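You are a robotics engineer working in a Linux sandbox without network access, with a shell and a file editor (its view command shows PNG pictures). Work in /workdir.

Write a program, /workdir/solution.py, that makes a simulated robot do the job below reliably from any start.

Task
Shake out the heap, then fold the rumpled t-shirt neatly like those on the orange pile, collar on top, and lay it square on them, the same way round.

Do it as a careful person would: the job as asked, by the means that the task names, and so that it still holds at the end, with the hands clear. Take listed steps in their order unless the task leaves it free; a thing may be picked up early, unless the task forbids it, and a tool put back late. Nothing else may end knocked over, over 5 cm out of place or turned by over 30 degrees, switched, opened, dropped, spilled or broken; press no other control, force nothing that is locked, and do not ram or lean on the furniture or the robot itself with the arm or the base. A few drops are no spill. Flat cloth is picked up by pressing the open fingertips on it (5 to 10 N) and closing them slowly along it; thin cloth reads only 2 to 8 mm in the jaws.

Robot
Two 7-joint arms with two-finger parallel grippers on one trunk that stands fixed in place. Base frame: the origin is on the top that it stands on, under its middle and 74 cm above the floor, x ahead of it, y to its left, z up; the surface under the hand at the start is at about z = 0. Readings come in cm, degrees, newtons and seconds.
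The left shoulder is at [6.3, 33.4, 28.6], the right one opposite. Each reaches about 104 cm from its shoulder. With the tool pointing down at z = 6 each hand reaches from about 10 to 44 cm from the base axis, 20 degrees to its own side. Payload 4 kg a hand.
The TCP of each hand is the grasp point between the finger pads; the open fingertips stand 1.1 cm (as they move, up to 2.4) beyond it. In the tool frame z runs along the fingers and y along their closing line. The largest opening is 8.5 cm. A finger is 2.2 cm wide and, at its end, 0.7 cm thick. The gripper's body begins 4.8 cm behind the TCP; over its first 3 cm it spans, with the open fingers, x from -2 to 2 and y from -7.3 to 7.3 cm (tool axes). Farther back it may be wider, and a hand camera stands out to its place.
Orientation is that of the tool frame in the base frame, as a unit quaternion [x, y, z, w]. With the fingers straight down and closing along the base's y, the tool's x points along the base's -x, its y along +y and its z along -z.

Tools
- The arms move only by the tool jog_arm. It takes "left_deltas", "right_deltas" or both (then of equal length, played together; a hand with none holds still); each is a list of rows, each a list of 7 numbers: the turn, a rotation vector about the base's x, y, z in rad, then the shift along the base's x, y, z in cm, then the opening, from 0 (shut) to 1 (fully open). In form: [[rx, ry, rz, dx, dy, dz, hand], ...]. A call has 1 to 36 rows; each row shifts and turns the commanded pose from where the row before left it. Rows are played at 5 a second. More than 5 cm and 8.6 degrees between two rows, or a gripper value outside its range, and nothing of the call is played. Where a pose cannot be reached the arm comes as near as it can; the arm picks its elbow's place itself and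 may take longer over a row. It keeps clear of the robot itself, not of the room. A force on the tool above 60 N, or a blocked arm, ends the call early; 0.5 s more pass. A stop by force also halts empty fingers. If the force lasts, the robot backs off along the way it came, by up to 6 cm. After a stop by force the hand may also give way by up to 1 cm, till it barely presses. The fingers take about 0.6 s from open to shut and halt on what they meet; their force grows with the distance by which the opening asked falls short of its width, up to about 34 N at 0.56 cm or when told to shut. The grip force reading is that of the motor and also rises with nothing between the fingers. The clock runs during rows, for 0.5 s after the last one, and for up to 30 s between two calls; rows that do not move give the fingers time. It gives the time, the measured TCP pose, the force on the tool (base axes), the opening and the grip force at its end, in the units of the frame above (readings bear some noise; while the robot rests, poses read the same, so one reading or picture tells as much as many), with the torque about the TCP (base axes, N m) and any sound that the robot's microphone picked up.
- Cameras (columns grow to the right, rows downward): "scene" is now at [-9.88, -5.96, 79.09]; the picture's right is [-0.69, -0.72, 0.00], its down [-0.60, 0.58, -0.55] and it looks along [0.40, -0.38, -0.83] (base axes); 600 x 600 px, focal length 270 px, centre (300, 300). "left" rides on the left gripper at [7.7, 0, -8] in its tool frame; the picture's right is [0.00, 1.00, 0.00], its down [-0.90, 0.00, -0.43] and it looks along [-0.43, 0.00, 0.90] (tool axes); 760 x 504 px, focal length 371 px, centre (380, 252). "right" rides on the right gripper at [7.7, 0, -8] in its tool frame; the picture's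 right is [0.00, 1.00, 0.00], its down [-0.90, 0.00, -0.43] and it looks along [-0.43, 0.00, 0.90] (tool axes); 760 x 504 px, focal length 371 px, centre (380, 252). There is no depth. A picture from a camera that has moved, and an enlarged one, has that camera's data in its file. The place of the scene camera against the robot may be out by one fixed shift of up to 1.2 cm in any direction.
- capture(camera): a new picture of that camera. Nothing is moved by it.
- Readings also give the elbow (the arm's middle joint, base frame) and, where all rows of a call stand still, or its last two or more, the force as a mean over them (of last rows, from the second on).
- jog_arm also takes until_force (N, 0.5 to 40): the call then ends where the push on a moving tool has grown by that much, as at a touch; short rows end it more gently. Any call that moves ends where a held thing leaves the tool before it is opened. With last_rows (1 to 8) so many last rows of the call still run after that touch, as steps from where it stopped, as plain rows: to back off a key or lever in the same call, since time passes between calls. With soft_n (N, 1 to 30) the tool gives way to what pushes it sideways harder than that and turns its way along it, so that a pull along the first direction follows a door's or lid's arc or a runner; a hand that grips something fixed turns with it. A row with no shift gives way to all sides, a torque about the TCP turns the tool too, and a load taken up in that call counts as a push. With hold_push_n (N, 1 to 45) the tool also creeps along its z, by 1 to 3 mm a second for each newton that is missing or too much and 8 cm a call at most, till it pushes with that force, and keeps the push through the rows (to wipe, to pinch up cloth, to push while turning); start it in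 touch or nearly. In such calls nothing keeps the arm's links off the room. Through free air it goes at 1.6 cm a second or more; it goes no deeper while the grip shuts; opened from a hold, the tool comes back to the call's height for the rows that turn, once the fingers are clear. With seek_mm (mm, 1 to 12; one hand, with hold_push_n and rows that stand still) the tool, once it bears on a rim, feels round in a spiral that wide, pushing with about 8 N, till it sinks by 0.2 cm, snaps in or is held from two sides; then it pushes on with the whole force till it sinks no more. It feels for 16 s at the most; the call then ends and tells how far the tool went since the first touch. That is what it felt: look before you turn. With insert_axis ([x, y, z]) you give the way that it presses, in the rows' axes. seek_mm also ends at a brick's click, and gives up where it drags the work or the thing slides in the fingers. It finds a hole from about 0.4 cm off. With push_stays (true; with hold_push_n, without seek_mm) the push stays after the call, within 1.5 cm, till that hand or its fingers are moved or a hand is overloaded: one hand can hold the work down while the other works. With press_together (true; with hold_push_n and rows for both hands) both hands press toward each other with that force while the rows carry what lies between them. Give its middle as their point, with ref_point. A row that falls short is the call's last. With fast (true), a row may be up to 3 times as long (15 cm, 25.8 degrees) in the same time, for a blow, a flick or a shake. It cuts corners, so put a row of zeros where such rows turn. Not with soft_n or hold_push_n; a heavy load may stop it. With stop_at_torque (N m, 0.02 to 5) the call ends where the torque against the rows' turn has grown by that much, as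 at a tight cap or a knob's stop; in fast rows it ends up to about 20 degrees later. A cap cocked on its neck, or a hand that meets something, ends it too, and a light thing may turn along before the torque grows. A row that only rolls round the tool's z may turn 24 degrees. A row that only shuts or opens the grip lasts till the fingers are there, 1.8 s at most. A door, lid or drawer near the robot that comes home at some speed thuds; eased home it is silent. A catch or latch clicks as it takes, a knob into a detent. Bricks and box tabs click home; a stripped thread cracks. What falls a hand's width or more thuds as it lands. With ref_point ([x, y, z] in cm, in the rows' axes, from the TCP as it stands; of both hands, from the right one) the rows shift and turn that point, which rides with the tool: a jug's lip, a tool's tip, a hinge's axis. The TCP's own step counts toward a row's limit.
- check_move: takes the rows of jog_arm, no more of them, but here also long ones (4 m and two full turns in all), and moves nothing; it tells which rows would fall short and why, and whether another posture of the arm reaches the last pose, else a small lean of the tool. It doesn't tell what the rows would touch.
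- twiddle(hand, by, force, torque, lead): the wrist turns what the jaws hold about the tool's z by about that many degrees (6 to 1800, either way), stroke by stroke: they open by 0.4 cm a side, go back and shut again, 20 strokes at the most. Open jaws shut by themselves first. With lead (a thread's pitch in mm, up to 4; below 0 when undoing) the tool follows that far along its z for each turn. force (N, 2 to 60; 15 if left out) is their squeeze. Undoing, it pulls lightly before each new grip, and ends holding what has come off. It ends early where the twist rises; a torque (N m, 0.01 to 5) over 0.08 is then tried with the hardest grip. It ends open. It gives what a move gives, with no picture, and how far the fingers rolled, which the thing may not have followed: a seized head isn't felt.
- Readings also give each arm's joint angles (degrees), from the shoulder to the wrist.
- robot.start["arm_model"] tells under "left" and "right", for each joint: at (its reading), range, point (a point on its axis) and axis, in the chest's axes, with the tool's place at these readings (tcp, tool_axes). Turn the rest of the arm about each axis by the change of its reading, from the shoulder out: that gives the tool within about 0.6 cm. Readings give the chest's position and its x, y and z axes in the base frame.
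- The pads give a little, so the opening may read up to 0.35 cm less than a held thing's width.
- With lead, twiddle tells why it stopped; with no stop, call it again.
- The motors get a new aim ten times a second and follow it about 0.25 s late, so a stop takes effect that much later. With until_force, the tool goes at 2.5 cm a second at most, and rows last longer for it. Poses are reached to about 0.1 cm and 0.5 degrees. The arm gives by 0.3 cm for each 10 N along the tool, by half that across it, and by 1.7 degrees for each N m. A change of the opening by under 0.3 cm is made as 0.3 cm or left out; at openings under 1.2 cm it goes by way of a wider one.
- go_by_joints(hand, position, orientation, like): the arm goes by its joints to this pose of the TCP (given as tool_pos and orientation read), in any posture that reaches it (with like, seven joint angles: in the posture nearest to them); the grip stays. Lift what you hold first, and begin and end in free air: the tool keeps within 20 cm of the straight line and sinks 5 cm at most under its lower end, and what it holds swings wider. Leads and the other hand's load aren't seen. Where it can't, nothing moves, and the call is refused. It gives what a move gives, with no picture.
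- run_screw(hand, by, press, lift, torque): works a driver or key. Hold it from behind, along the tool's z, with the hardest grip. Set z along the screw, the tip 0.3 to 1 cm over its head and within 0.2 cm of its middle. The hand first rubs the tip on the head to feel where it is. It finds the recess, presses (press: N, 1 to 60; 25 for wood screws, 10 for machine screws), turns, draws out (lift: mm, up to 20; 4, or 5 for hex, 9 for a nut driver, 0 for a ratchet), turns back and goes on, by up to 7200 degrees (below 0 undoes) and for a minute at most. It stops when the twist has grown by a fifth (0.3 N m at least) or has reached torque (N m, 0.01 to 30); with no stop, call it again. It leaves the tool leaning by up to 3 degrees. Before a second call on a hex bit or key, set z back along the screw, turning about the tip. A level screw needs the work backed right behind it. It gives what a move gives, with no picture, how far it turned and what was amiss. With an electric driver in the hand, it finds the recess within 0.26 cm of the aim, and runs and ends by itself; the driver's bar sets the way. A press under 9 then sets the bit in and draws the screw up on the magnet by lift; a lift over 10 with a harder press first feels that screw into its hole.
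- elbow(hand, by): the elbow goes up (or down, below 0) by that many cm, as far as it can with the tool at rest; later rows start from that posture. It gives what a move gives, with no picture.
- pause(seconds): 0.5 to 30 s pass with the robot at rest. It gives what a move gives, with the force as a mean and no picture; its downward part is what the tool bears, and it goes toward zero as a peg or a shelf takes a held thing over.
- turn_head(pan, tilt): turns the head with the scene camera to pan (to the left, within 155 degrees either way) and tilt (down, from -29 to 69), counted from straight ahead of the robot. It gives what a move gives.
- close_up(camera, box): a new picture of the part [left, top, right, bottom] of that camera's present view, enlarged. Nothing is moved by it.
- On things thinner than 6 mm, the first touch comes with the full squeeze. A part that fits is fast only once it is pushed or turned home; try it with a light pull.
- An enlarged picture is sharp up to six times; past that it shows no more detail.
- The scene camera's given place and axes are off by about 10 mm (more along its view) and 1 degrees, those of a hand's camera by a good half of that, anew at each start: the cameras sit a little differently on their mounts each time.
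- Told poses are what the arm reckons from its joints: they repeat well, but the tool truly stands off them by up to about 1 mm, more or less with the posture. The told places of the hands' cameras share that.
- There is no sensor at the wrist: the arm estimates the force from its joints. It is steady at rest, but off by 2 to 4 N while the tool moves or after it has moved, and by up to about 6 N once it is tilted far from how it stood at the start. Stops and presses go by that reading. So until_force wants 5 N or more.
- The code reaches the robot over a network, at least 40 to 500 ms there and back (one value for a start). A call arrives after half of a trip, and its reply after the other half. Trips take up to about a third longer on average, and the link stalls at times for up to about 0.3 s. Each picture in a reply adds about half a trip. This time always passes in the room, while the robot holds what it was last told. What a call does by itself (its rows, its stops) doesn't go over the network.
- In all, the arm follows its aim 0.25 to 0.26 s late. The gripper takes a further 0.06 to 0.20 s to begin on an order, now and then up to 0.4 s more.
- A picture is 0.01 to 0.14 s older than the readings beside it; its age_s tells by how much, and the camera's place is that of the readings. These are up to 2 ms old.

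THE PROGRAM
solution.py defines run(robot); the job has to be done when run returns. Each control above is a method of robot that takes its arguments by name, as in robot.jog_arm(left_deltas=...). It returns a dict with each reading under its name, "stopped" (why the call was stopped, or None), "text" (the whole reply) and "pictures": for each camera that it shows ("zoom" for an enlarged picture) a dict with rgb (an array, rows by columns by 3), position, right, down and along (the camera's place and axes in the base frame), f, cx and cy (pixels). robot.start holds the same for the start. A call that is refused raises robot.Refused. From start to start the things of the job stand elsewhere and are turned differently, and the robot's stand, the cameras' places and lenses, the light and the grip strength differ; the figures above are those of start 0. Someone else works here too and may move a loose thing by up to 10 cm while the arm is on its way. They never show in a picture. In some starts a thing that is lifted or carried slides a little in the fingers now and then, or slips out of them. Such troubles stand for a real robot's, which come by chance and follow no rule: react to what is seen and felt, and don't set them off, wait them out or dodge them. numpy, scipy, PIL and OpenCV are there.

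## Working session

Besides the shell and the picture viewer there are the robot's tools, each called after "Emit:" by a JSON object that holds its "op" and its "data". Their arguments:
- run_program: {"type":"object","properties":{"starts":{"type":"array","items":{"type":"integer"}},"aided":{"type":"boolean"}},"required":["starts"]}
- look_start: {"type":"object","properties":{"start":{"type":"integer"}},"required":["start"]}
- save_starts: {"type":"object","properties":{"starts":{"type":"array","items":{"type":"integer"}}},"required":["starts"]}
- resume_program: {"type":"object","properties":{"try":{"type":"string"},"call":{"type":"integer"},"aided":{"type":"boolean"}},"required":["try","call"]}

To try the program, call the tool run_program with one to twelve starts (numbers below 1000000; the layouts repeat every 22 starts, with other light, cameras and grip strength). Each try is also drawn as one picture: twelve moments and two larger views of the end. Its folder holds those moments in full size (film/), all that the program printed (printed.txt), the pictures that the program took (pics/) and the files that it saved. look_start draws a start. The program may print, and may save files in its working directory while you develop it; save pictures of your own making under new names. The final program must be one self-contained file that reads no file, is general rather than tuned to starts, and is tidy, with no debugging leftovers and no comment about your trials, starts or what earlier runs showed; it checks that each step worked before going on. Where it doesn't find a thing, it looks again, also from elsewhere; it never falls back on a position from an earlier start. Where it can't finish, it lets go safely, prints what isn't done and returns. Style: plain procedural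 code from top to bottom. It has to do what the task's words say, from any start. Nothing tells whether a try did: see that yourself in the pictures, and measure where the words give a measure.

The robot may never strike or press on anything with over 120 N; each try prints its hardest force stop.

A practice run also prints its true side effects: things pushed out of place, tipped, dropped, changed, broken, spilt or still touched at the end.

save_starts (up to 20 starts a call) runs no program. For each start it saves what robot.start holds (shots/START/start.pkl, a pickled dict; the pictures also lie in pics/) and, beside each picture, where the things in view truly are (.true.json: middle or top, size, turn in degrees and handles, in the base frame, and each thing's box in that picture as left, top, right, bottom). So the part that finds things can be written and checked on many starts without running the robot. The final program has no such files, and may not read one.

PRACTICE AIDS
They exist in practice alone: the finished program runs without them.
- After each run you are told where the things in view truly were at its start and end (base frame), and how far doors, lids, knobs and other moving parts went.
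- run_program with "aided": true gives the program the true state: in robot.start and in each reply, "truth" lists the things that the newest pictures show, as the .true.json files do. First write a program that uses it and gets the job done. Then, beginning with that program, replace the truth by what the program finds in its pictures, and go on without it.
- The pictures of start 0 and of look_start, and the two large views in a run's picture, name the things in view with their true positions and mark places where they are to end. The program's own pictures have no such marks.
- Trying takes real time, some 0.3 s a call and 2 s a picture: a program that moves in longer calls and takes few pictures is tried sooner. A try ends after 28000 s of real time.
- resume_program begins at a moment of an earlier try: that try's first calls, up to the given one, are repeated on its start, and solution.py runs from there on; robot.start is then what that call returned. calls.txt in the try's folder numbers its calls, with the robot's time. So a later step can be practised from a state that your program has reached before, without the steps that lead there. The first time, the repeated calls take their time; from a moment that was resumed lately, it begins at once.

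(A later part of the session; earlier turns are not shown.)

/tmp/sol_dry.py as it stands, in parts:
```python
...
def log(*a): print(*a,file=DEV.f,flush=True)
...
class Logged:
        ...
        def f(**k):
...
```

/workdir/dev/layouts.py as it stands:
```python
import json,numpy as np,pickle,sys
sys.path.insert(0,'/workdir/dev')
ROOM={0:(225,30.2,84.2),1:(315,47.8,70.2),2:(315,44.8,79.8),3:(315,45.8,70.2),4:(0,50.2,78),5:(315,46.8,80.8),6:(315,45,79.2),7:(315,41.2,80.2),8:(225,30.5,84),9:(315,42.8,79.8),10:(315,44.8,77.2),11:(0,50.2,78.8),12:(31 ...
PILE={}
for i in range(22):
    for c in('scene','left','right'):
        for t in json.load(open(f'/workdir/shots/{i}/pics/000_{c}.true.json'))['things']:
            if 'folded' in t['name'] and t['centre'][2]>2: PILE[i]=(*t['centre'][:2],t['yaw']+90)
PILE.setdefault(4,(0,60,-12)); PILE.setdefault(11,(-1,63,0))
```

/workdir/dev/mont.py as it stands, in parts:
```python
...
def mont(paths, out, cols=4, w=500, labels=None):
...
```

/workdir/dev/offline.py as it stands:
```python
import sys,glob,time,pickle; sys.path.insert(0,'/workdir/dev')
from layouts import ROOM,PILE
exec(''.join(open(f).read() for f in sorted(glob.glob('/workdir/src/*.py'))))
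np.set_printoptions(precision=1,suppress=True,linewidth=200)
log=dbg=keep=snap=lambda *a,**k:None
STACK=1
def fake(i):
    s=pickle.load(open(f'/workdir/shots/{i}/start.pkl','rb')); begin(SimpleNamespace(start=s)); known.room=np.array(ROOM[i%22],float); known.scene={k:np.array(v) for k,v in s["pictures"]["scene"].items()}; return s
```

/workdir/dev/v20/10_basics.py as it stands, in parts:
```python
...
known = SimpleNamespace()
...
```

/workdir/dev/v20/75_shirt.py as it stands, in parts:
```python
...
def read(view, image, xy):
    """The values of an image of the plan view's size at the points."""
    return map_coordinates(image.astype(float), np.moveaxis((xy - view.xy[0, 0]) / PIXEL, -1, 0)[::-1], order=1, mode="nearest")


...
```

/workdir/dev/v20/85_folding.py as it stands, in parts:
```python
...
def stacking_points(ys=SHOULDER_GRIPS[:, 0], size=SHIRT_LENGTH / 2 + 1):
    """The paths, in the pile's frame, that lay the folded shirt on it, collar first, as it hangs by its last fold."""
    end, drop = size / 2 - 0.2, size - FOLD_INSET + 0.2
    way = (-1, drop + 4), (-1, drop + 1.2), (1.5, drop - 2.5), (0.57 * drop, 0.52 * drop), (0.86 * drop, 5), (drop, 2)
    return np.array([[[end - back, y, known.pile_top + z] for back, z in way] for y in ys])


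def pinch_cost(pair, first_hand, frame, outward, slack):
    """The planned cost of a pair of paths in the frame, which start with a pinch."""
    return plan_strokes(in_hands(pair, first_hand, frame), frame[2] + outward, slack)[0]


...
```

View /workdir/runs/020_start4/film.png

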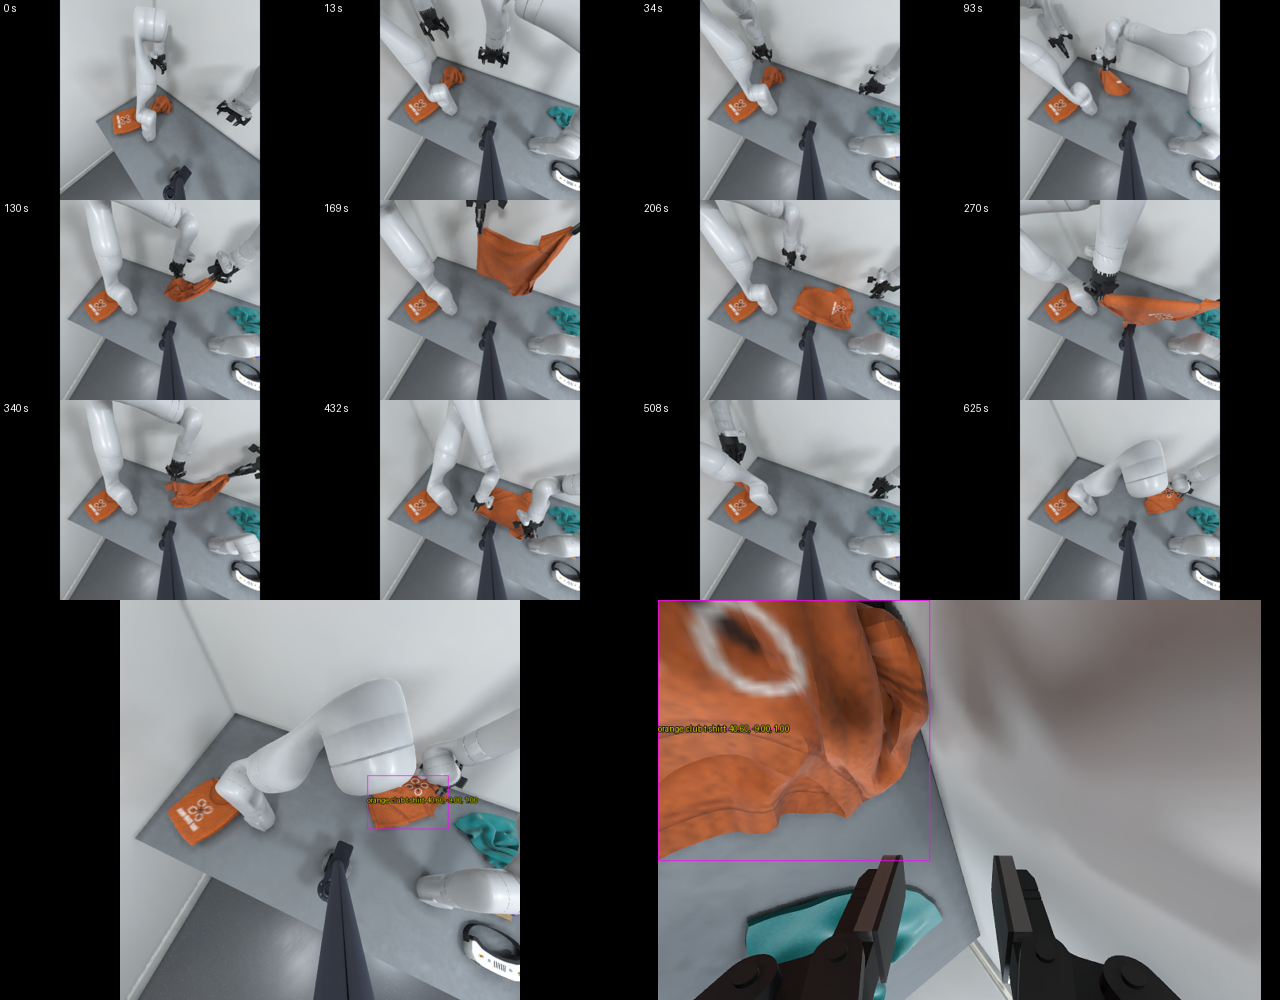

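```bash
cd /workdir; cat > dev/t_pm.py <<'E'
exec(open('/workdir/dev/offline.py').read())
fake(4); known.pile_size=np.array([23,21.]); known.pile_top=4.1
for hd in map(int,sys.argv[1:]):
    print('heading',hd,' x:',list(range(20,40,4)))
    for y in (62,57,52,47,42,37):
        row=[]
        for x in range(20,40,4):
            known.pile=np.array([x,y,hd],float)
            row.append(round(pinch_cost(stacking_points()[:, [1, 3, -1]], 'left', known.pile, 0, 0)))
        print('  y',y,row)
E
export OMP_NUM_THREADS=1; (python3 dev/t_pm.py -45 -22 > /tmp/a.txt &  python3 dev/t_pm.py 0 25 > /tmp/b.txt; wait); cat /tmp/a.txt /tmp/b.txt
```

```text
heading -45  x: [20, 24, 28, 32, 36]
  y 62 [1517, 1235, 1155, 753, 874]
  y 57 [1032, 658, 533, 416, 527]
  y 52 [584, 374, 481, 1216, 979]
  y 47 [206, 97, 519, 572, 1038]
  y 42 [111, 27, 139, 795, 444]
  y 37 [246, 48, 140, 210, 792]
heading -22  x: [20, 24, 28, 32, 36]
  y 62 [475, 946, 1349, 786, 1127]
  y 57 [92, 60, 342, 621, 834]
  y 52 [19, 13, 341, 601, 865]
  y 47 [27, 13, 306, 602, 818]
  y 42 [222, 28, 306, 610, 826]
  y 37 [487, 68, 309, 565, 825]
heading 0  x: [20, 24, 28, 32, 36]
  y 62 [405, 391, 605, 1023, 1419]
  y 57 [19, 89, 223, 579, 1103]
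  y 52 [37, 10, 94, 500, 1151]
  y 47 [109, 15, 95, 499, 1100]
  y 42 [207, 20, 94, 499, 1099]
  y 37 [85, 20, 94, 503, 1099]
heading 25  x: [20, 24, 28, 32, 36]
  y 62 [1553, 1811, 2021, 2425, 2978]
  y 57 [1062, 1290, 1490, 1838, 2350]
  y 52 [568, 776, 1045, 1415, 2117]
  y 47 [230, 532, 1003, 1196, 1814]
  y 42 [223, 325, 757, 1183, 1519]
  y 37 [155, 300, 505, 972, 1400]
```

```bash
cd /workdir; grep -n -e '^!' -e FAILED -e PINCH runs/020_start10/log.txt | cut -c1-150 | tail -32; ls runs/020_start10/dbg* runs/020_start17/dbg* | grep -e strip -e missed; cat dev/m.py
```

```text
275:PINCH [0.32]
311:! guess 0
321:PINCH [0.29]
343:PINCH [0.4]
394:PINCH [0.25]
417:PINCH [0.32]
472:PINCH [0.51, 0.4]
528:! open True [-0.2  0.2] -0.0 [15.   2.1] [23.4 36.4] 39.92936862349947 0.0 False
529:FAILED the first fold is not neat ['fold_and_stack', 'retried', 'fold_second_side']
537:! open True [-0.4  0.2] -1.0 [15.1  2. ] [23.6 36.1] 39.78455492789646 0.0 False
545:PINCH [0.29, 0.25]
592:! open True [ 0.9 -0.5] 2.0 [13.9  1.8] [28.1 35.8] 47.0576601811891 0.0 True
593:! fold 10
602:PINCH [0.21, 0.29]
614:! strip [18.6 21.4] wide 21.6 len 48.6 shoulders [46.6 47.8]
615:! fold 41
622:PINCH [0.21, 0.29]
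634:! pile 100 [0. 0.] 0.0
638:! packet [24.5 21. ] 92 92 [ 0.5 -1. ] -1.0
639:! move 14
648:PINCH [0.8, 0.65]
659:! limit right 0.3
667:! limit right 0.2
675:! limit right 0.9
683:! done 96 [-0.5 -0. ] 2.0 beyond 1.7
685:! SUCCESS
686:! before pat top 7.4 [[17.9, 43.6, 5.8], [29.5, 25.4, 5.3], [46.6, 38.1, 5.0], [32.4, 56.0, 6.4]]
691:! pat [8, 0] left tcp z 6.06 [0.1, 0.4, 6.9]
696:! after pat top 7.2 [[17.9, 43.6, 5.8], [29.5, 25.3, 5.3], [46.6, 38.1, 5.0], [32.4, 56.0, 6.4]]
701:! pat [-8, 0] left tcp z 6.12 [1.7, 1.2, 6.0]
706:! after pat top 7.1 [[17.7, 43.7, 5.6], [29.5, 25.4, 5.3], [46.6, 38.2, 5.0], [32.3, 56.1, 6.2]]
710:! done 97 [-0.2 -1. ] 1.0 beyond 1.9
runs/020_start10/dbg_082_strip.png
runs/020_start10/dbg_088_missed.png
runs/020_start10/dbg_091_strip.png
runs/020_start10/dbg_095_missed.png
runs/020_start10/dbg_098_strip.png
runs/020_start10/dbg_102_missed.png
runs/020_start10/dbg_245_strip.png
runs/020_start17/dbg_029_missed.png
runs/020_start17/dbg_192_strip.png
runs/020_start17/dbg_196_missed.png
runs/020_start17/dbg_199_strip.png
# m.py RUN cols width pattern[,pattern] [starts]: montage of debug pictures
import sys,glob,re; sys.path.insert(0,'/workdir/dev'); from mont import mont
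run,cols,w,pat=sys.argv[1:5]; fs=[]
for d in ([f'/workdir/runs/{run}_start{s}' for s in sys.argv[5:]] or sorted(glob.glob(f'/workdir/runs/{run}_start*'))):
    fs+=[f for f in sorted(glob.glob(d+'/dbg_*.png')) if f.split('_')[-1][:-4] in pat.split(',')]
mont(fs,'/workdir/view/m.png',int(cols),int(w),[f.split('start')[-1].replace('/dbg_',' ')[:-4] for f in fs]); print(len(fs))
```

```bash
cd /workdir; python3 - <<'E'
import sys,glob; sys.path.insert(0,'dev'); from mont import mont
fs=[f'runs/020_start10/dbg_{n}.png' for n in('082_strip','088_missed','098_strip','102_missed')]+[f'runs/020_start17/dbg_{n}.png' for n in('192_strip','196_missed','199_strip')]
mont(fs,'view/m.png',4,380,[f[14:] for f in fs])
E
grep -A14 'FRAME strip' runs/020_start10/log.txt | grep -v '  own' | sed -n '1,11p' | cut -c1-250;  grep -A14 'FRAME strip' runs/020_start17/log.txt | grep -v '  own' | sed -n '1,24p' | cut -c1-250 | grep -e PINCH -e jog_arm14 -e strip
```

```text
FRAME strip [ 29.4 -17.4  14.5]
! strip [20.1 20.5] wide 21.3 len 45.5 shoulders [43.6 44.7]
! fold 87
[83 jog_arm14 t=210.3 wall=5/2051] L[29.6 27.5 10.4] y14 l-9,-7 w3.48 F[0.4 1.  2.3] R[13.4 21.  10.2] y149 l-33,16 w3.48 F[ 1.2  0.1 -1.9]  
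      ELBOW left off by 10 [41.6, 23.9, 50.1, 134.4, -34.7, 45.7, 21.4]
      ELBOW right off by 11 [43.9, 51.0, -31.7, 89.3, -18.0, 45.4, 96.8]
   reset left [ 41.6  23.9  50.1 134.4 -34.7  45.7  21.4] -> [  3.   18.8  -0.  133.2 -12.7  37.2  -6.3]
[84 go_by_joints0 t=213.5 wall=4/2055] L[29.6 27.6 10.3] y14 l-9,-7 w3.48 F[-2.   0.3  2.1] R[13.5 21.  10.3] y149 l-33,16 w3.48 F[ 1.   0.1 -1.6]  
   reset right [ 43.8  50.9 -31.7  89.4 -18.   45.4  96.9] -> [ 62.2  46.1  -0.   90.2 -46.3  55.9 118. ]
[85 go_by_joints0 t=215.7 wall=3/2058] L[29.6 27.5 10.3] y14 l-9,-7 w3.48 F[-2.   0.4  2.4] R[13.5 21.  10.2] y149 l-33,16 w3.48 F[ 2.1 -0.2 -1.6]  
[86 jog_arm3 t=217.8 wall=15/2073] L[26.7 24.7  3.2] y14 l-9,-7 w3.48 F[0.5 0.6 3.1] R[13.5 20.8  3.2] y149 l-33,16 w3.48 F[ 0.4  0.7 -1.4]  
FRAME strip [ 34.6 -16.4  20.6]
! strip [20.3 20.5] wide 21.5 len 46.4 shoulders [45.4 45.1]
[193 jog_arm14 t=428.0 wall=5/4145] L[29.4 30.4 10.2] y20 l-8,-8 w3.46 F[ 1.4 -0.7  0.1] R[14.4 21.1 10.3] y155 l-35,12 w3.53 F[ 1.1 -0.3 -0.4]  
[195 jog_arm14 t=433.8 wall=44/4205] L[27.3 26.   2.8] y20 l-8,-8 w0.07 F[-2.   3.2  9.1] R[13.4 20.   2.9] y155 l-35,12 w0.4 F[3.3 2.7 8.4]  
PINCH [0.07, 0.4]
FRAME strip [ 34.6 -16.4  20.6]
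! strip [20.3 20.5] wide 21.4 len 45.9 shoulders [44.2 45.3]
[202 jog_arm14 t=451.3 wall=46/4315] L[27.1 25.2  2.8] y51 l-11,-20 w0.53 F[-4.1  0.9  8.8] R[12.5 20.3  2.9] y171 l-18,-1 w0.33 F[2.6 2.  7.3]  
PINCH [0.53, 0.33]
```

View /workdir/view/m.png

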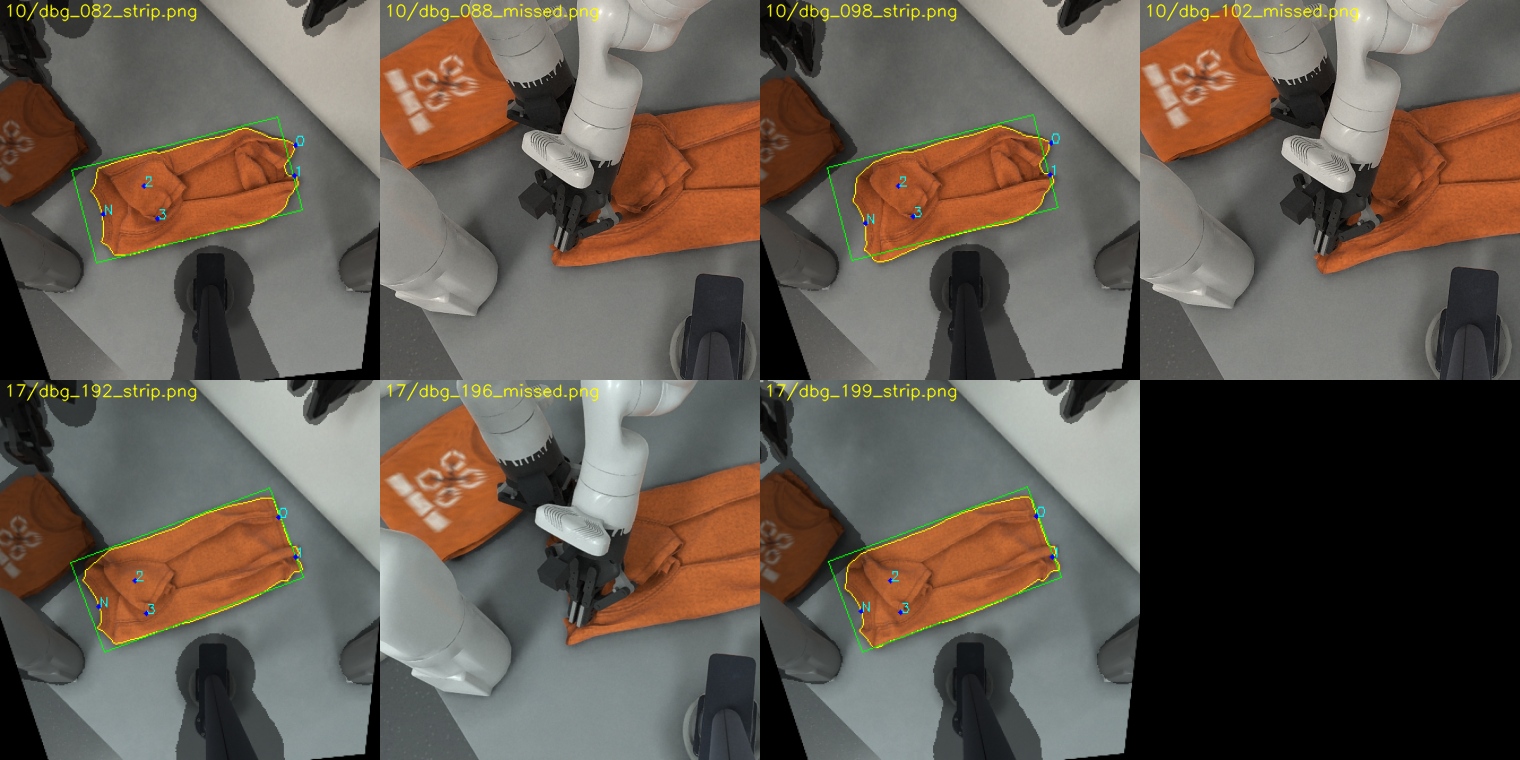

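```bash
cd /workdir; cat dev/t_end.py; grep -e '^! packet' -e '^! done' -e '^! strip' runs/020_start*/log.txt runs/01[789]_start*/log.txt | sed 's/runs.//; s/.log.txt//' | cut -c1-120; grep -h TRUTH runs/020_start21/log.txt | head -1 | cut -c1-2500
```

```text
# montage of final close views (raw camera picture cropped round the pile) with truth
import sys,glob,pickle,cv2,numpy as np
sys.path.insert(0,'/workdir/dev')
exec(open('/workdir/src/10_basics.py').read()); exec(open('/workdir/src/20_camera.py').read())
ims=[]
for f in sys.argv[1:]:
    pic,mid,size,z,shirt,k=pickle.load(open(f,'rb'))
    s=np.arange(-17,17,0.1); g=np.stack(np.meshgrid(s,s),-1)[...,::-1]*[-1,-1]
    im=sample(pic['rgb'],project(pic,at(placed(g,k['pile']),z))).copy()
    px=lambda p:(int(170-10*p[1]),int(170-10*p[0]))
    cv2.polylines(im,[np.array([px(p) for p in np.array([[1,1],[1,-1],[-1,-1],[-1,1]])*[12.2,10.75]])],True,(0,255,0),1)
    if shirt:
        c=within(np.array(shirt['centre']),k['pile'])
        t=f"{f.split('/')[1]} top {shirt['top_z']}"
        cv2.polylines(im,[np.array([px(p) for p in within(np.array(shirt['corners']),k['pile'])])],True,(0,255,255),1)
        cv2.putText(im,t,(2,12),0,0.4,(255,255,255),1); cv2.putText(im,f'c {c.round(1)}',(2,26),0,0.4,(255,255,255),1)
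    ims.append(im)
while len(ims)%4: ims.append(ims[0]*0)
cv2.imwrite('/workdir/view/m.png',np.vstack([np.hstack(ims[i:i+4]) for i in range(0,len(ims),4)])[...,::-1])
020_start0:! strip [15.4 22.3] wide 21.3 len 47.9 shoulders [46.7 45.2]
020_start0:! packet [23.6 20.8] 89 87 [0.7 0.5] 1.0
020_start0:! done 93 [-0.5 -0.5] -3.0 beyond 1.1
020_start0:! done 96 [0.  0.2] -1.0 beyond 1.2
020_start1:! strip [18.6 21.6] wide 21.1 len 45.8 shoulders [44.9 45.7]
020_start1:! packet [24.7 22.1] 90 74 [ 2.3 -1.2] 1.0
020_start1:! done 91 [-1.5 -0. ] -8.0 beyond 2.0
020_start10:! strip [20.1 20.5] wide 21.3 len 45.5 shoulders [43.6 44.7]
020_start10:! strip [19.9 21. ] wide 21.7 len 45.3 shoulders [42.9 44.8]
020_start10:! strip [19.8 21.3] wide 22.2 len 44.6 shoulders [42.3 44.6]
020_start10:! strip [18.6 21.4] wide 21.6 len 48.6 shoulders [46.6 47.8]
020_start10:! packet [24.5 21. ] 92 92 [ 0.5 -1. ] -1.0
020_start10:! done 96 [-0.5 -0. ] 2.0 beyond 1.7
020_start10:! done 97 [-0.2 -1. ] 1.0 beyond 1.9
020_start11:! strip [19.7 19.7] wide 20.8 len 48.1 shoulders [48.1 45.8]
020_start11:! packet [23.2 21.3] 93 88 [0.1 1.2] -3.0
020_start11:! done 72 [-0.6 -1. ] -5.0 beyond 1.9
020_start17:! strip [20.3 20.5] wide 21.5 len 46.4 shoulders [45.4 45.1]
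020_start17:! strip [20.3 20.5] wide 21.4 len 45.9 shoulders [44.2 45.3]
020_start17:! packet [23.1 21.2] 93 89 [0.5 0.3] 1.0
020_start17:! done 90 [-0.2 -0.8] 0.0 beyond 1.9
020_start17:! done 96 [0.7 0. ] 2.0 beyond 1.8
020_start19:! strip [15.9 22.3] wide 22.7 len 47.3 shoulders [46.1 43.9]
020_start19:! packet [24.  23.5] 92 96 [0.3 1. ] -2.0
020_start19:! done 98 [-0.5 -0.3] 1.0 beyond 1.6
020_start19:! done 97 [-0.7  0.8] -1.0 beyond 1.7
020_start21:! strip [19.3 21.8] wide 22.2 len 47.4 shoulders [46.6 44.9]
020_start21:! strip [19.3 21.7] wide 21.9 len 46.7 shoulders [46.7 44.4]
020_start21:! packet [23.  22.5] 90 80 [1.5 0.8] 1.0
020_start21:! done 86 [ 0.7 -0.8] -2.0 beyond 1.6
020_start21:! done 96 [2.2 0.9] 4.0 beyond 1.7
020_start3:! strip [17.  21.9] wide 21.6 len 49.0 shoulders [47.7 46.4]
020_start3:! packet [23.5 22.1] 92 81 [2.  0.6] -3.0
020_start3:! done 67 [-0.4 -1. ] -7.0 beyond 1.1
020_start4:! strip [20.2 17.7] wide 20.8 len 46.2 shoulders [44.3 46.2]
020_start4:! packet [26.1 20.9] 88 93 [-1.2 -0.1] 5.0
020_start4:! done 74 [-0.4 -1. ] -6.0 beyond 2.5
017_start16:! strip [19.  21.6] wide 22.1 len 48.8 shoulders [46.8 48. ]
017_start16:! packet [22.7 21.6] 96 87 [ 2.2 -1.3] 0.0
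017_start16:! done 97 [-1.  0.] 0.0 beyond 1.3
017_start2:! strip [18.1 20.3] wide 20.4 len 47.7 shoulders [43.7 47.5]
017_start2:! packet [23.5 21. ] 93 94 [-0.  -0.8] 0.0
017_start2:! done 97 [-0.7  0. ] -1.0 beyond 1.8
017_start5:! strip [20.  20.7] wide 21.2 len 47.6 shoulders [46.3 46.7]
017_start5:! packet [22.9 21.6] 93 83 [ 1.3 -0.5] 1.0
017_start5:! done 86 [-0.2 -0.3] 1.0 beyond 3.0
017_start9:! strip [18.  21.5] wide 21.4 len 47.6 shoulders [45.7 46.8]
017_start9:! packet [24.2 20.9] 93 90 [ 0.2 -1. ] 0.0
017_start9:! done 98 [-1.  -0.2] -3.0 beyond 1.3
TRUTH [{'name': 'orange club t-shirt', 'centre': [34.7, 38.3, 5.5], 'corners': [[20.0, 42.1, 5.6], [29.8, 23.6, 4.3], [48.8, 33.2, 4.2], [38.1, 52.9, 5.6]], 'top_z': 9.2, 'own_corners': [[47.5, 33.8, 4.3], [37.1, 30.1, 5.4], [35.2, 26.5, 4.3], [32.5, 43.4, 5.9]], 'lies_open': 0.3, 'neck': [43.4, 30.0, 4.1]}, {'name': 'folded orange t-shirt', 'centre': [34.9, 38.6, 3.1], 'size': [21.5, 24.4, 2.1], 'yaw': -147.0, 'tilt': 0, 'foot_top_z': [2.1, 4.1]}, {'name': 'folded orange t-shirt', 'centre': [35.4, 37.7, 1.0], 'size': [21.5, 24.4, 2.1], 'yaw': -149.0, 'tilt': 0, 'foot_top_z': [-0.2, 2.2]}]
```

```bash
cd /workdir; for d in runs/01[5-9]_start* runs/020_start*; do echo -n "${d#runs/} "; grep -o 't=[0-9.]* wall=[0-9]*/[0-9]*' $d/log.txt | tail -1 | sed 's/t=//; s/wall=[0-9]*\///' | awk '{printf "%s %s %.1f | ",$1,$2,$2/$1}'; done; echo; python3 dev/sum.py 020 8 14 12 | cut -c1-2600
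```

```text
015_start0 314.1 3383 10.8 | 015_start1 306.2 3288 10.7 | 015_start13 324.5 3321 10.2 | 015_start17 382.9 3581 9.4 | 015_start2 319.4 3312 10.4 | 015_start20 386.1 3846 10.0 | 015_start3 266.8 3005 11.3 | 015_start5 294.1 3039 10.3 | 015_start6 271.5 2968 10.9 | 015_start7 377.9 3683 9.7 | 015_start8 317.1 3343 10.5 | 015_start9 293.4 3141 10.7 | 016_start22 510.4 4503 8.8 | 016_start23 307.2 3156 10.3 | 016_start24 270.5 2872 10.6 | 016_start25 322.0 3172 9.9 | 016_start27 301.1 2895 9.6 | 016_start29 286.4 3136 10.9 | 016_start30 356.6 3279 9.2 | 016_start31 410.1 4028 9.8 | 016_start36 315.2 3028 9.6 | 016_start39 446.5 4224 9.5 | 016_start40 302.1 3035 10.0 | 016_start42 428.0 3876 9.1 | 017_start1 731.9 4359 6.0 | 017_start13 413.6 4740 11.5 | 017_start16 502.5 5117 10.2 | 017_start17 544.7 4422 8.1 | 017_start19 353.8 4704 13.3 | 017_start2 460.0 5056 11.0 | 017_start3 463.1 4677 10.1 | 017_start5 466.9 4879 10.4 | 017_start6 348.4 4481 12.9 | 017_start7 363.6 4324 11.9 | 017_start8 418.5 4699 11.2 | 017_start9 361.6 4325 12.0 | 018_start19 019_start19 020_start0 626.6 6313 10.1 | 020_start1 651.0 6405 9.8 | 020_start10 660.4 6309 9.6 | 020_start11 711.4 6495 9.1 | 020_start12 614.5 6067 9.9 | 020_start14 659.7 6070 9.2 | 020_start17 519.9 4876 9.4 | 020_start19 666.9 6304 9.5 | 020_start21 486.0 4211 8.7 | 020_start3 670.3 6222 9.3 | 020_start4 624.7 6160 9.9 | 020_start8 707.9 6324 8.9 | 
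8 (6324s) 12:! pile at [ 54.8 -24.8 202.6] [23.1 20.8] 92 4.0 P[.2] P[.24] st56.8/5.1 51:sheet 1.69 51:! guess 0 take inf P[.24] P[.2] st40.9/8.0 73:sheet 2.18 73:! guess 0 take inf P[.64] P[.64] st51.8/5.3 101:sheet 2.04 101:! guess 1 take 45.8 P[.53,.29] st45.7/5.2 117:Z -1 left 281 129:! open True [-1.6 1.2] -2.0 [5.1 4.4] [ 7.3 41.3] 40.6 0.3 False 129:F the first fold is not n@fold_and_stack 131:sheet 3.01 131:! open True [-1.4 1.3] -1.0 [4.4 3.7] [ 7.4 41.1] 40.5 0.1 False take 15.9 P[.59,.33] st51.9/5.0 155:sheet 1.26 155:! guess 1 take 43.0 P[.33,.48] st45.8/5.6 170:Z 1 left 182 181:! open True [ 4.2 -0.4] 11.0 [-1. 1.8] [20.1 27.4] 41.5 0.0 False 183:sheet 2.63 183:! open True [ 4.3 -0.4] 11.0 [-0.7 1.4] [20.2 27.2] 41.1 0.0 False take inf P[.64] 189:out of reach, approached as far as the arm P[.55] st49.3/3.1 211:sheet 2.5 211:! guess 1 take 39.2 P[.53,.2] st38.1/4.5 223:Z -1 right 101 234:! open True [-1.6 1.8] -1.0 [11.3 3.2] [26.6 31.9] 43.4 0.0 False 236:sheet 2.2 236:! open True [-1.7 2.1] -2.0 [10.9 2.4] [26.6 31.7] 43.0 0.0 False take 31.4 P[.29,.2] st38.1/3.5 248:Z -1 right 170 259:sheet 1.65 259:! open True [-0.5 2.1] 2.0 [14.9 4.3] [26.2 30.5] 44.0 11.0 False take inf P[.29] P[.68] st51.6/4.6 288:sheet 1.74 288:! guess 1 take 23.7 P[.48,.33] st40.5/4.8 301:Z -1 right 95 312:! open True [-0.5 -0.7] -1.0 [16.3 7.6] [20. 31.3] 37.5 0.0 False 312:! out of wall time
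14 (6070s) 13:! pile at [ 54.9 -20.7 225. ] [22.1 20.2] 93 4.2 P[.64] P[.36] st38.5/5.9 45:! limit left 0.6 48:sheet 3.23 48:! guess 0 take inf P[.2] P[.33] st57.0/3.3 79:sheet 0.68 take 42.5 P[.6,.2] 84:stopped in row 19 (right hand): the a 84:F a hand was held up with@ take_side 94:sheet 3.21 take inf P[.64] P[.48] st46.5/4.2 126:sheet 3.3 126:! guess 1 take 33.5 P[.64,.33] st40.6/4.3 137:Z -1 right 108 146:! open True [-0.3 -0.8] 0.0 [14.7 6.8] [19. 30.3] 40.4 0.0 False 146:F the first fold is not n@fold_and_stack 148:sheet 1.66 148:! open True [-0.3 -0.8] 0.0 [14.6 6.7] [18.9 30.2] 40.3 0.0 False take inf P[.23] P[.29] st54.3/3.9 176:sheet 1.07 take 58.2 P[.36,.23] st45.4/5.8 191:Z 1 left 173 202:! open True [ 2.2 -0.5] 3.0 [15.7 6.1] [25.6 30.6] 44.2 0.0 False 204:sheet 1.59 204:! open True [ 2.2 -0.4] 3.0 [15.6 6. ] [25.7 30.3] 44.4 0.0 True take inf P[.64] P[.6] st46.3/5.1 230:sheet 1.72 230:! guess 0 take inf P[.29] P[.36] st54.5/2.5 260:sheet 0.74 take 21.6 P[.6,.44] st42.8/6.2 272:Z -1 right 184 279:! out of wall time
12 (6067s) 12:! pile at [ 37.6 37. 313.7] [23.7 20.6] 92 4.0 P[.62] P[.43] st49.3/2.8 51:sheet 1.8 51:! guess 0 take inf P[.23] P[.35] st43.8/5.5 76:sheet 3.25 76:! guess 1 take 8.6 P[.47,.55] st54.4/3.2 102:sheet 2.0 102:! guess 0 take inf P[.23] P[.31] st56.9/5.2 131:sheet 1.31 131:! guess 0 take inf P[.39] P[.27] st57.1/1.7 162:sheet 1.02 take 58.1 P[.59,.23] st37.9/3.8 172:Z -1 right 406 175:out of reach, approached as far as the arm 185:! open True [1.5 3. ] 1.0 [13.1 -1. ] [26.8 29.7] 41.9 0.0 False 185:F the first fold is not n@fold_and_stack 187:sheet 2.37 187:! open True [1.6 3. ] 2.0 [13.2 -0.9] [26.8 29.5] 42.0 0.0 False take 13.4 P[.59,.39] st40.3/4.5 198:Z -1 left 195 207:sheet 0.83 take 23.8 P[.47,.51] st38.1/2.5 214:stopped in row 1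 (right hand): the fo 214:F the shirt slipped from @hang_by_side 215:out of reach, approached as far as the arm P[.27] P[.27] st54.5/3.7 251:! out of wall timegrep: runs/018_start19/log.txt: No such file or directory
grep: runs/019_start19/log.txt: No such file or directory
```

```bash
cd /workdir; cat > dev/t_tab.py <<'E'
import glob,re,sys
for d in sorted(sum([glob.glob(f'/workdir/runs/{r}_start*') for r in sys.argv[1:]],[])):
    src=None; row=None; n=0; lastZ=False
    for l in open(d+'/log.txt'):
        m=re.match(r'\[(\d+) ',l)
        if m: n=int(m[1])
        if l.startswith('sheet'): src='sheet '+l.split()[1]
        if l.startswith('! guess'): src='guess'
        if l.startswith('! open'):
            if row and 'Z' in row: print(row,'=>',l.split(']',1)[1].strip()[:70].replace('  ',' '),l.split()[-1]); row=None
            src='fromZ'
        if l.startswith('take side') and not l.strip().endswith('inf'):
            if row: print(row,'=> --')
            row=f'{d[18:]:9} {n:3} {"(z)" if lastZ else "   "}{src.replace("fromZ","fromz"):11}'; st=''
        if l.startswith('PINCH') and row and 'P[' not in row: row+=' P'+l[6:].strip()
        if l.startswith('  stretch') and row: st=l.split()[1]
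        if l.startswith('first fold') and row: row+=f' span {st} Z {l.split()[4]} {l.split()[-1]}'; lastZ=True
        if l.startswith('spread') or l.startswith('trail'):
            lastZ=False
            if row: print(row,st,'=> spread/trail'); row=None
E
python3 dev/t_tab.py 020 | cut -c1-170
```

```text
start0     52    guess       P[0.36, 0.32] span 40.5 Z 135 True => -2.0 [13.5 1.5] [27.6 33.4] 45.85182858323351 0.0 True True
start1    134    guess       P[0.43, 0.36] span 43.3 Z 324 False => --
start1    155 (z)sheet 1.1   P[0.43, 0.2] span 43.2 Z 174 True => 2.0 [15.4 2.9] [28.2 33.3] 44.50137126484363 0.0 True True
start1    246    sheet 1.11  P[0.71, 0.48] span 40.4 Z 162 True => 5.0 [7.8 1.8] [24.2 30. ] 43.14159051981262 0.0 False False
start10    55    sheet 0.87  P[0.44, 0.29] span 40.3 Z 238 True => 0.0 [12.3 0.7] [25.5 29.8] 43.361644988371474 0.0 True True
start10   192    sheet 0.74  P[0.51, 0.4] span 40.5 Z 182 True => -0.0 [15.  2.1] [23.4 36.4] 39.92936862349947 0.0 False False
start10   217 (z)fromz       P[0.29, 0.25] span 40.6 Z 134 True => 2.0 [13.9 1.8] [28.1 35.8] 47.0576601811891 0.0 True True
start11    76    sheet 1.1   P[0.56, 0.4] span 40.6 Z 401 False => 1.0 [11.6 0.4] [28.1 32.7] 43.63545361393218 25.0625 False False
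start11   179    sheet 1.04  P[0.32, 0.36] span 40.7 Z 252 True => 1.0 [15.5 1.9] [24.7 37.2] 45.161993662985196 0.0 True True
start12    76    guess       P[0.47, 0.55] 48.5 => spread/trail
start12   162    sheet 1.02  P[0.59, 0.23] span 37.9 Z 406 True => 1.0 [13.1 -1. ] [26.8 29.7] 41.9900338521131 0.0 False False
start12   187 (z)fromz       P[0.59, 0.39] span 40.3 Z 195 False => --
start12   207 (z)sheet 0.83  P[0.47, 0.51] 38.1 => spread/trail
start14    79    sheet 0.68  P[0.6, 0.2]  => spread/trail
start14   126    guess       P[0.64, 0.33] span 40.6 Z 108 True => 0.0 [14.7 6.8] [19. 30.3] 40.48158372259731 0.0 False False
start14   176    sheet 1.07  P[0.36, 0.23] span 45.4 Z 173 True => 3.0 [15.7 6.1] [25.6 30.6] 44.26380131162397 0.0 False False
start17    59    guess       P[0.36, 0.4] span 40.3 Z 280 True => 2.0 [13.8 2.7] [25.6 28.2] 40.899398233495674 0.0 False False
start17   110    sheet 0.92  P[0.26, 0.36] span 40.5 Z 283 True => -1.0 [11.5 2. ] [26.2 26.5] 40.15783844779921 0.0 False False
start17   163    sheet 0.84  P[0.43, 0.26] span 40.7 Z 282 True => 1.0 [14.3 1.7] [26.1 33.9] 45.03158138371124 0.0 True True
start19    52    sheet 0.85  P[0.36, 0.29] span 40.6 Z 463 False => 5.0 [11.2 6.3] [19.2 30.5] 37.72718079054625 15.8125 False False
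start19   103    sheet 1.04  P[0.47, 0.47] span 40.6 Z 260 True => -3.0 [12.2 0.8] [27.7 34. ] 44.87416146261094 0.0 True True
start21    82    sheet 0.79  P[0.21, 0.32] span 43.0 Z 181 True => 1.0 [18.6 3.4] [27.1 37.5] 41.138910970137324 0.0 False False
start21   106 (z)fromz       P[0.36, 0.51] span 40.5 Z 259 True => -3.0 [14.9 0.7] [27.8 34.4] 45.574763027138765 0.0 True True
start3     53    sheet 1.11  P[0.29, 0.4] span 43.1 Z 124 True => -2.0 [16.9 2.8] [27.6 36.1] 47.86166400309818 0.0 True True
start3    146    sheet 0.95  P[0.51, 0.4] span 37.8 Z 128 True => 2.0 [11.3 5.3] [23.9 29.5] 40.00008525008833 0.0 False False
start3    195    guess       P[0.51, 0.21] span 43.2 Z 197 True => -3.0 [18.2 5.8] [21.4 29.1] 42.07089544510562 0.0 False False
start3    253    sheet 1.07  P[0.25, 0.51] span 40.7 Z 117 True => 3.0 [17.1 3.8] [23.9 38.8] 37.2305318253715 0.0 False False
start4     51    guess       P[0.31, 0.24] span 43.2 Z 402 False => 5.0 [16.2 3.7] [26.5 33.7] 45.43419696292266 37.625 False False
start4    138    sheet 0.94  P[0.24, 0.24] span 43.0 Z 247 True => 3.0 [16.2 2. ] [26.7 35.9] 44.072440521413306 0.0 True True
start8    101    guess       P[0.53, 0.29] span 45.7 Z 281 True => -2.0 [5.1 4.4] [ 7.3 41.3] 40.628549740964836 0.3125 False False
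start8    131 (z)fromz       P[0.59, 0.33] 48.5 => spread/trail
start8    155    guess       P[0.33, 0.48] span 45.8 Z 182 True => 11.0 [-1.  1.8] [20.1 27.4] 41.523972602739725 0.0 False False
start8    211    guess       P[0.53, 0.2] span 38.1 Z 101 True => -1.0 [11.3 3.2] [26.6 31.9] 43.40583475854253 0.0 False False
start8    236 (z)fromz       P[0.29, 0.2] span 38.1 Z 170 False => 2.0 [14.9 4.3] [26.2 30.5] 44.02941176470588 11.0625 False False
start8    288    guess       P[0.48, 0.33] span 40.5 Z 95 True => -1.0 [16.3 7.6] [20. 31.3] 37.52538314099642 0.0 False False
```

```bash
cd /workdir; python3 - <<'E'
import sys,glob,re; sys.path.insert(0,'dev'); from mont import mont
fs=[]
for d in sorted(glob.glob('runs/020_start*')):
    last=-9
    for f in sorted(glob.glob(d+'/dbg_*_z.png')):
        n=int(re.search(r'dbg_(\d+)',f)[1])
        if n-last>8: fs.append(f)
        last=n
print(len(fs)); mont(fs,'view/m.png',7,250,[f[14:].replace('/dbg_',' ')[:-6] for f in fs])
E
```

```text
29
```

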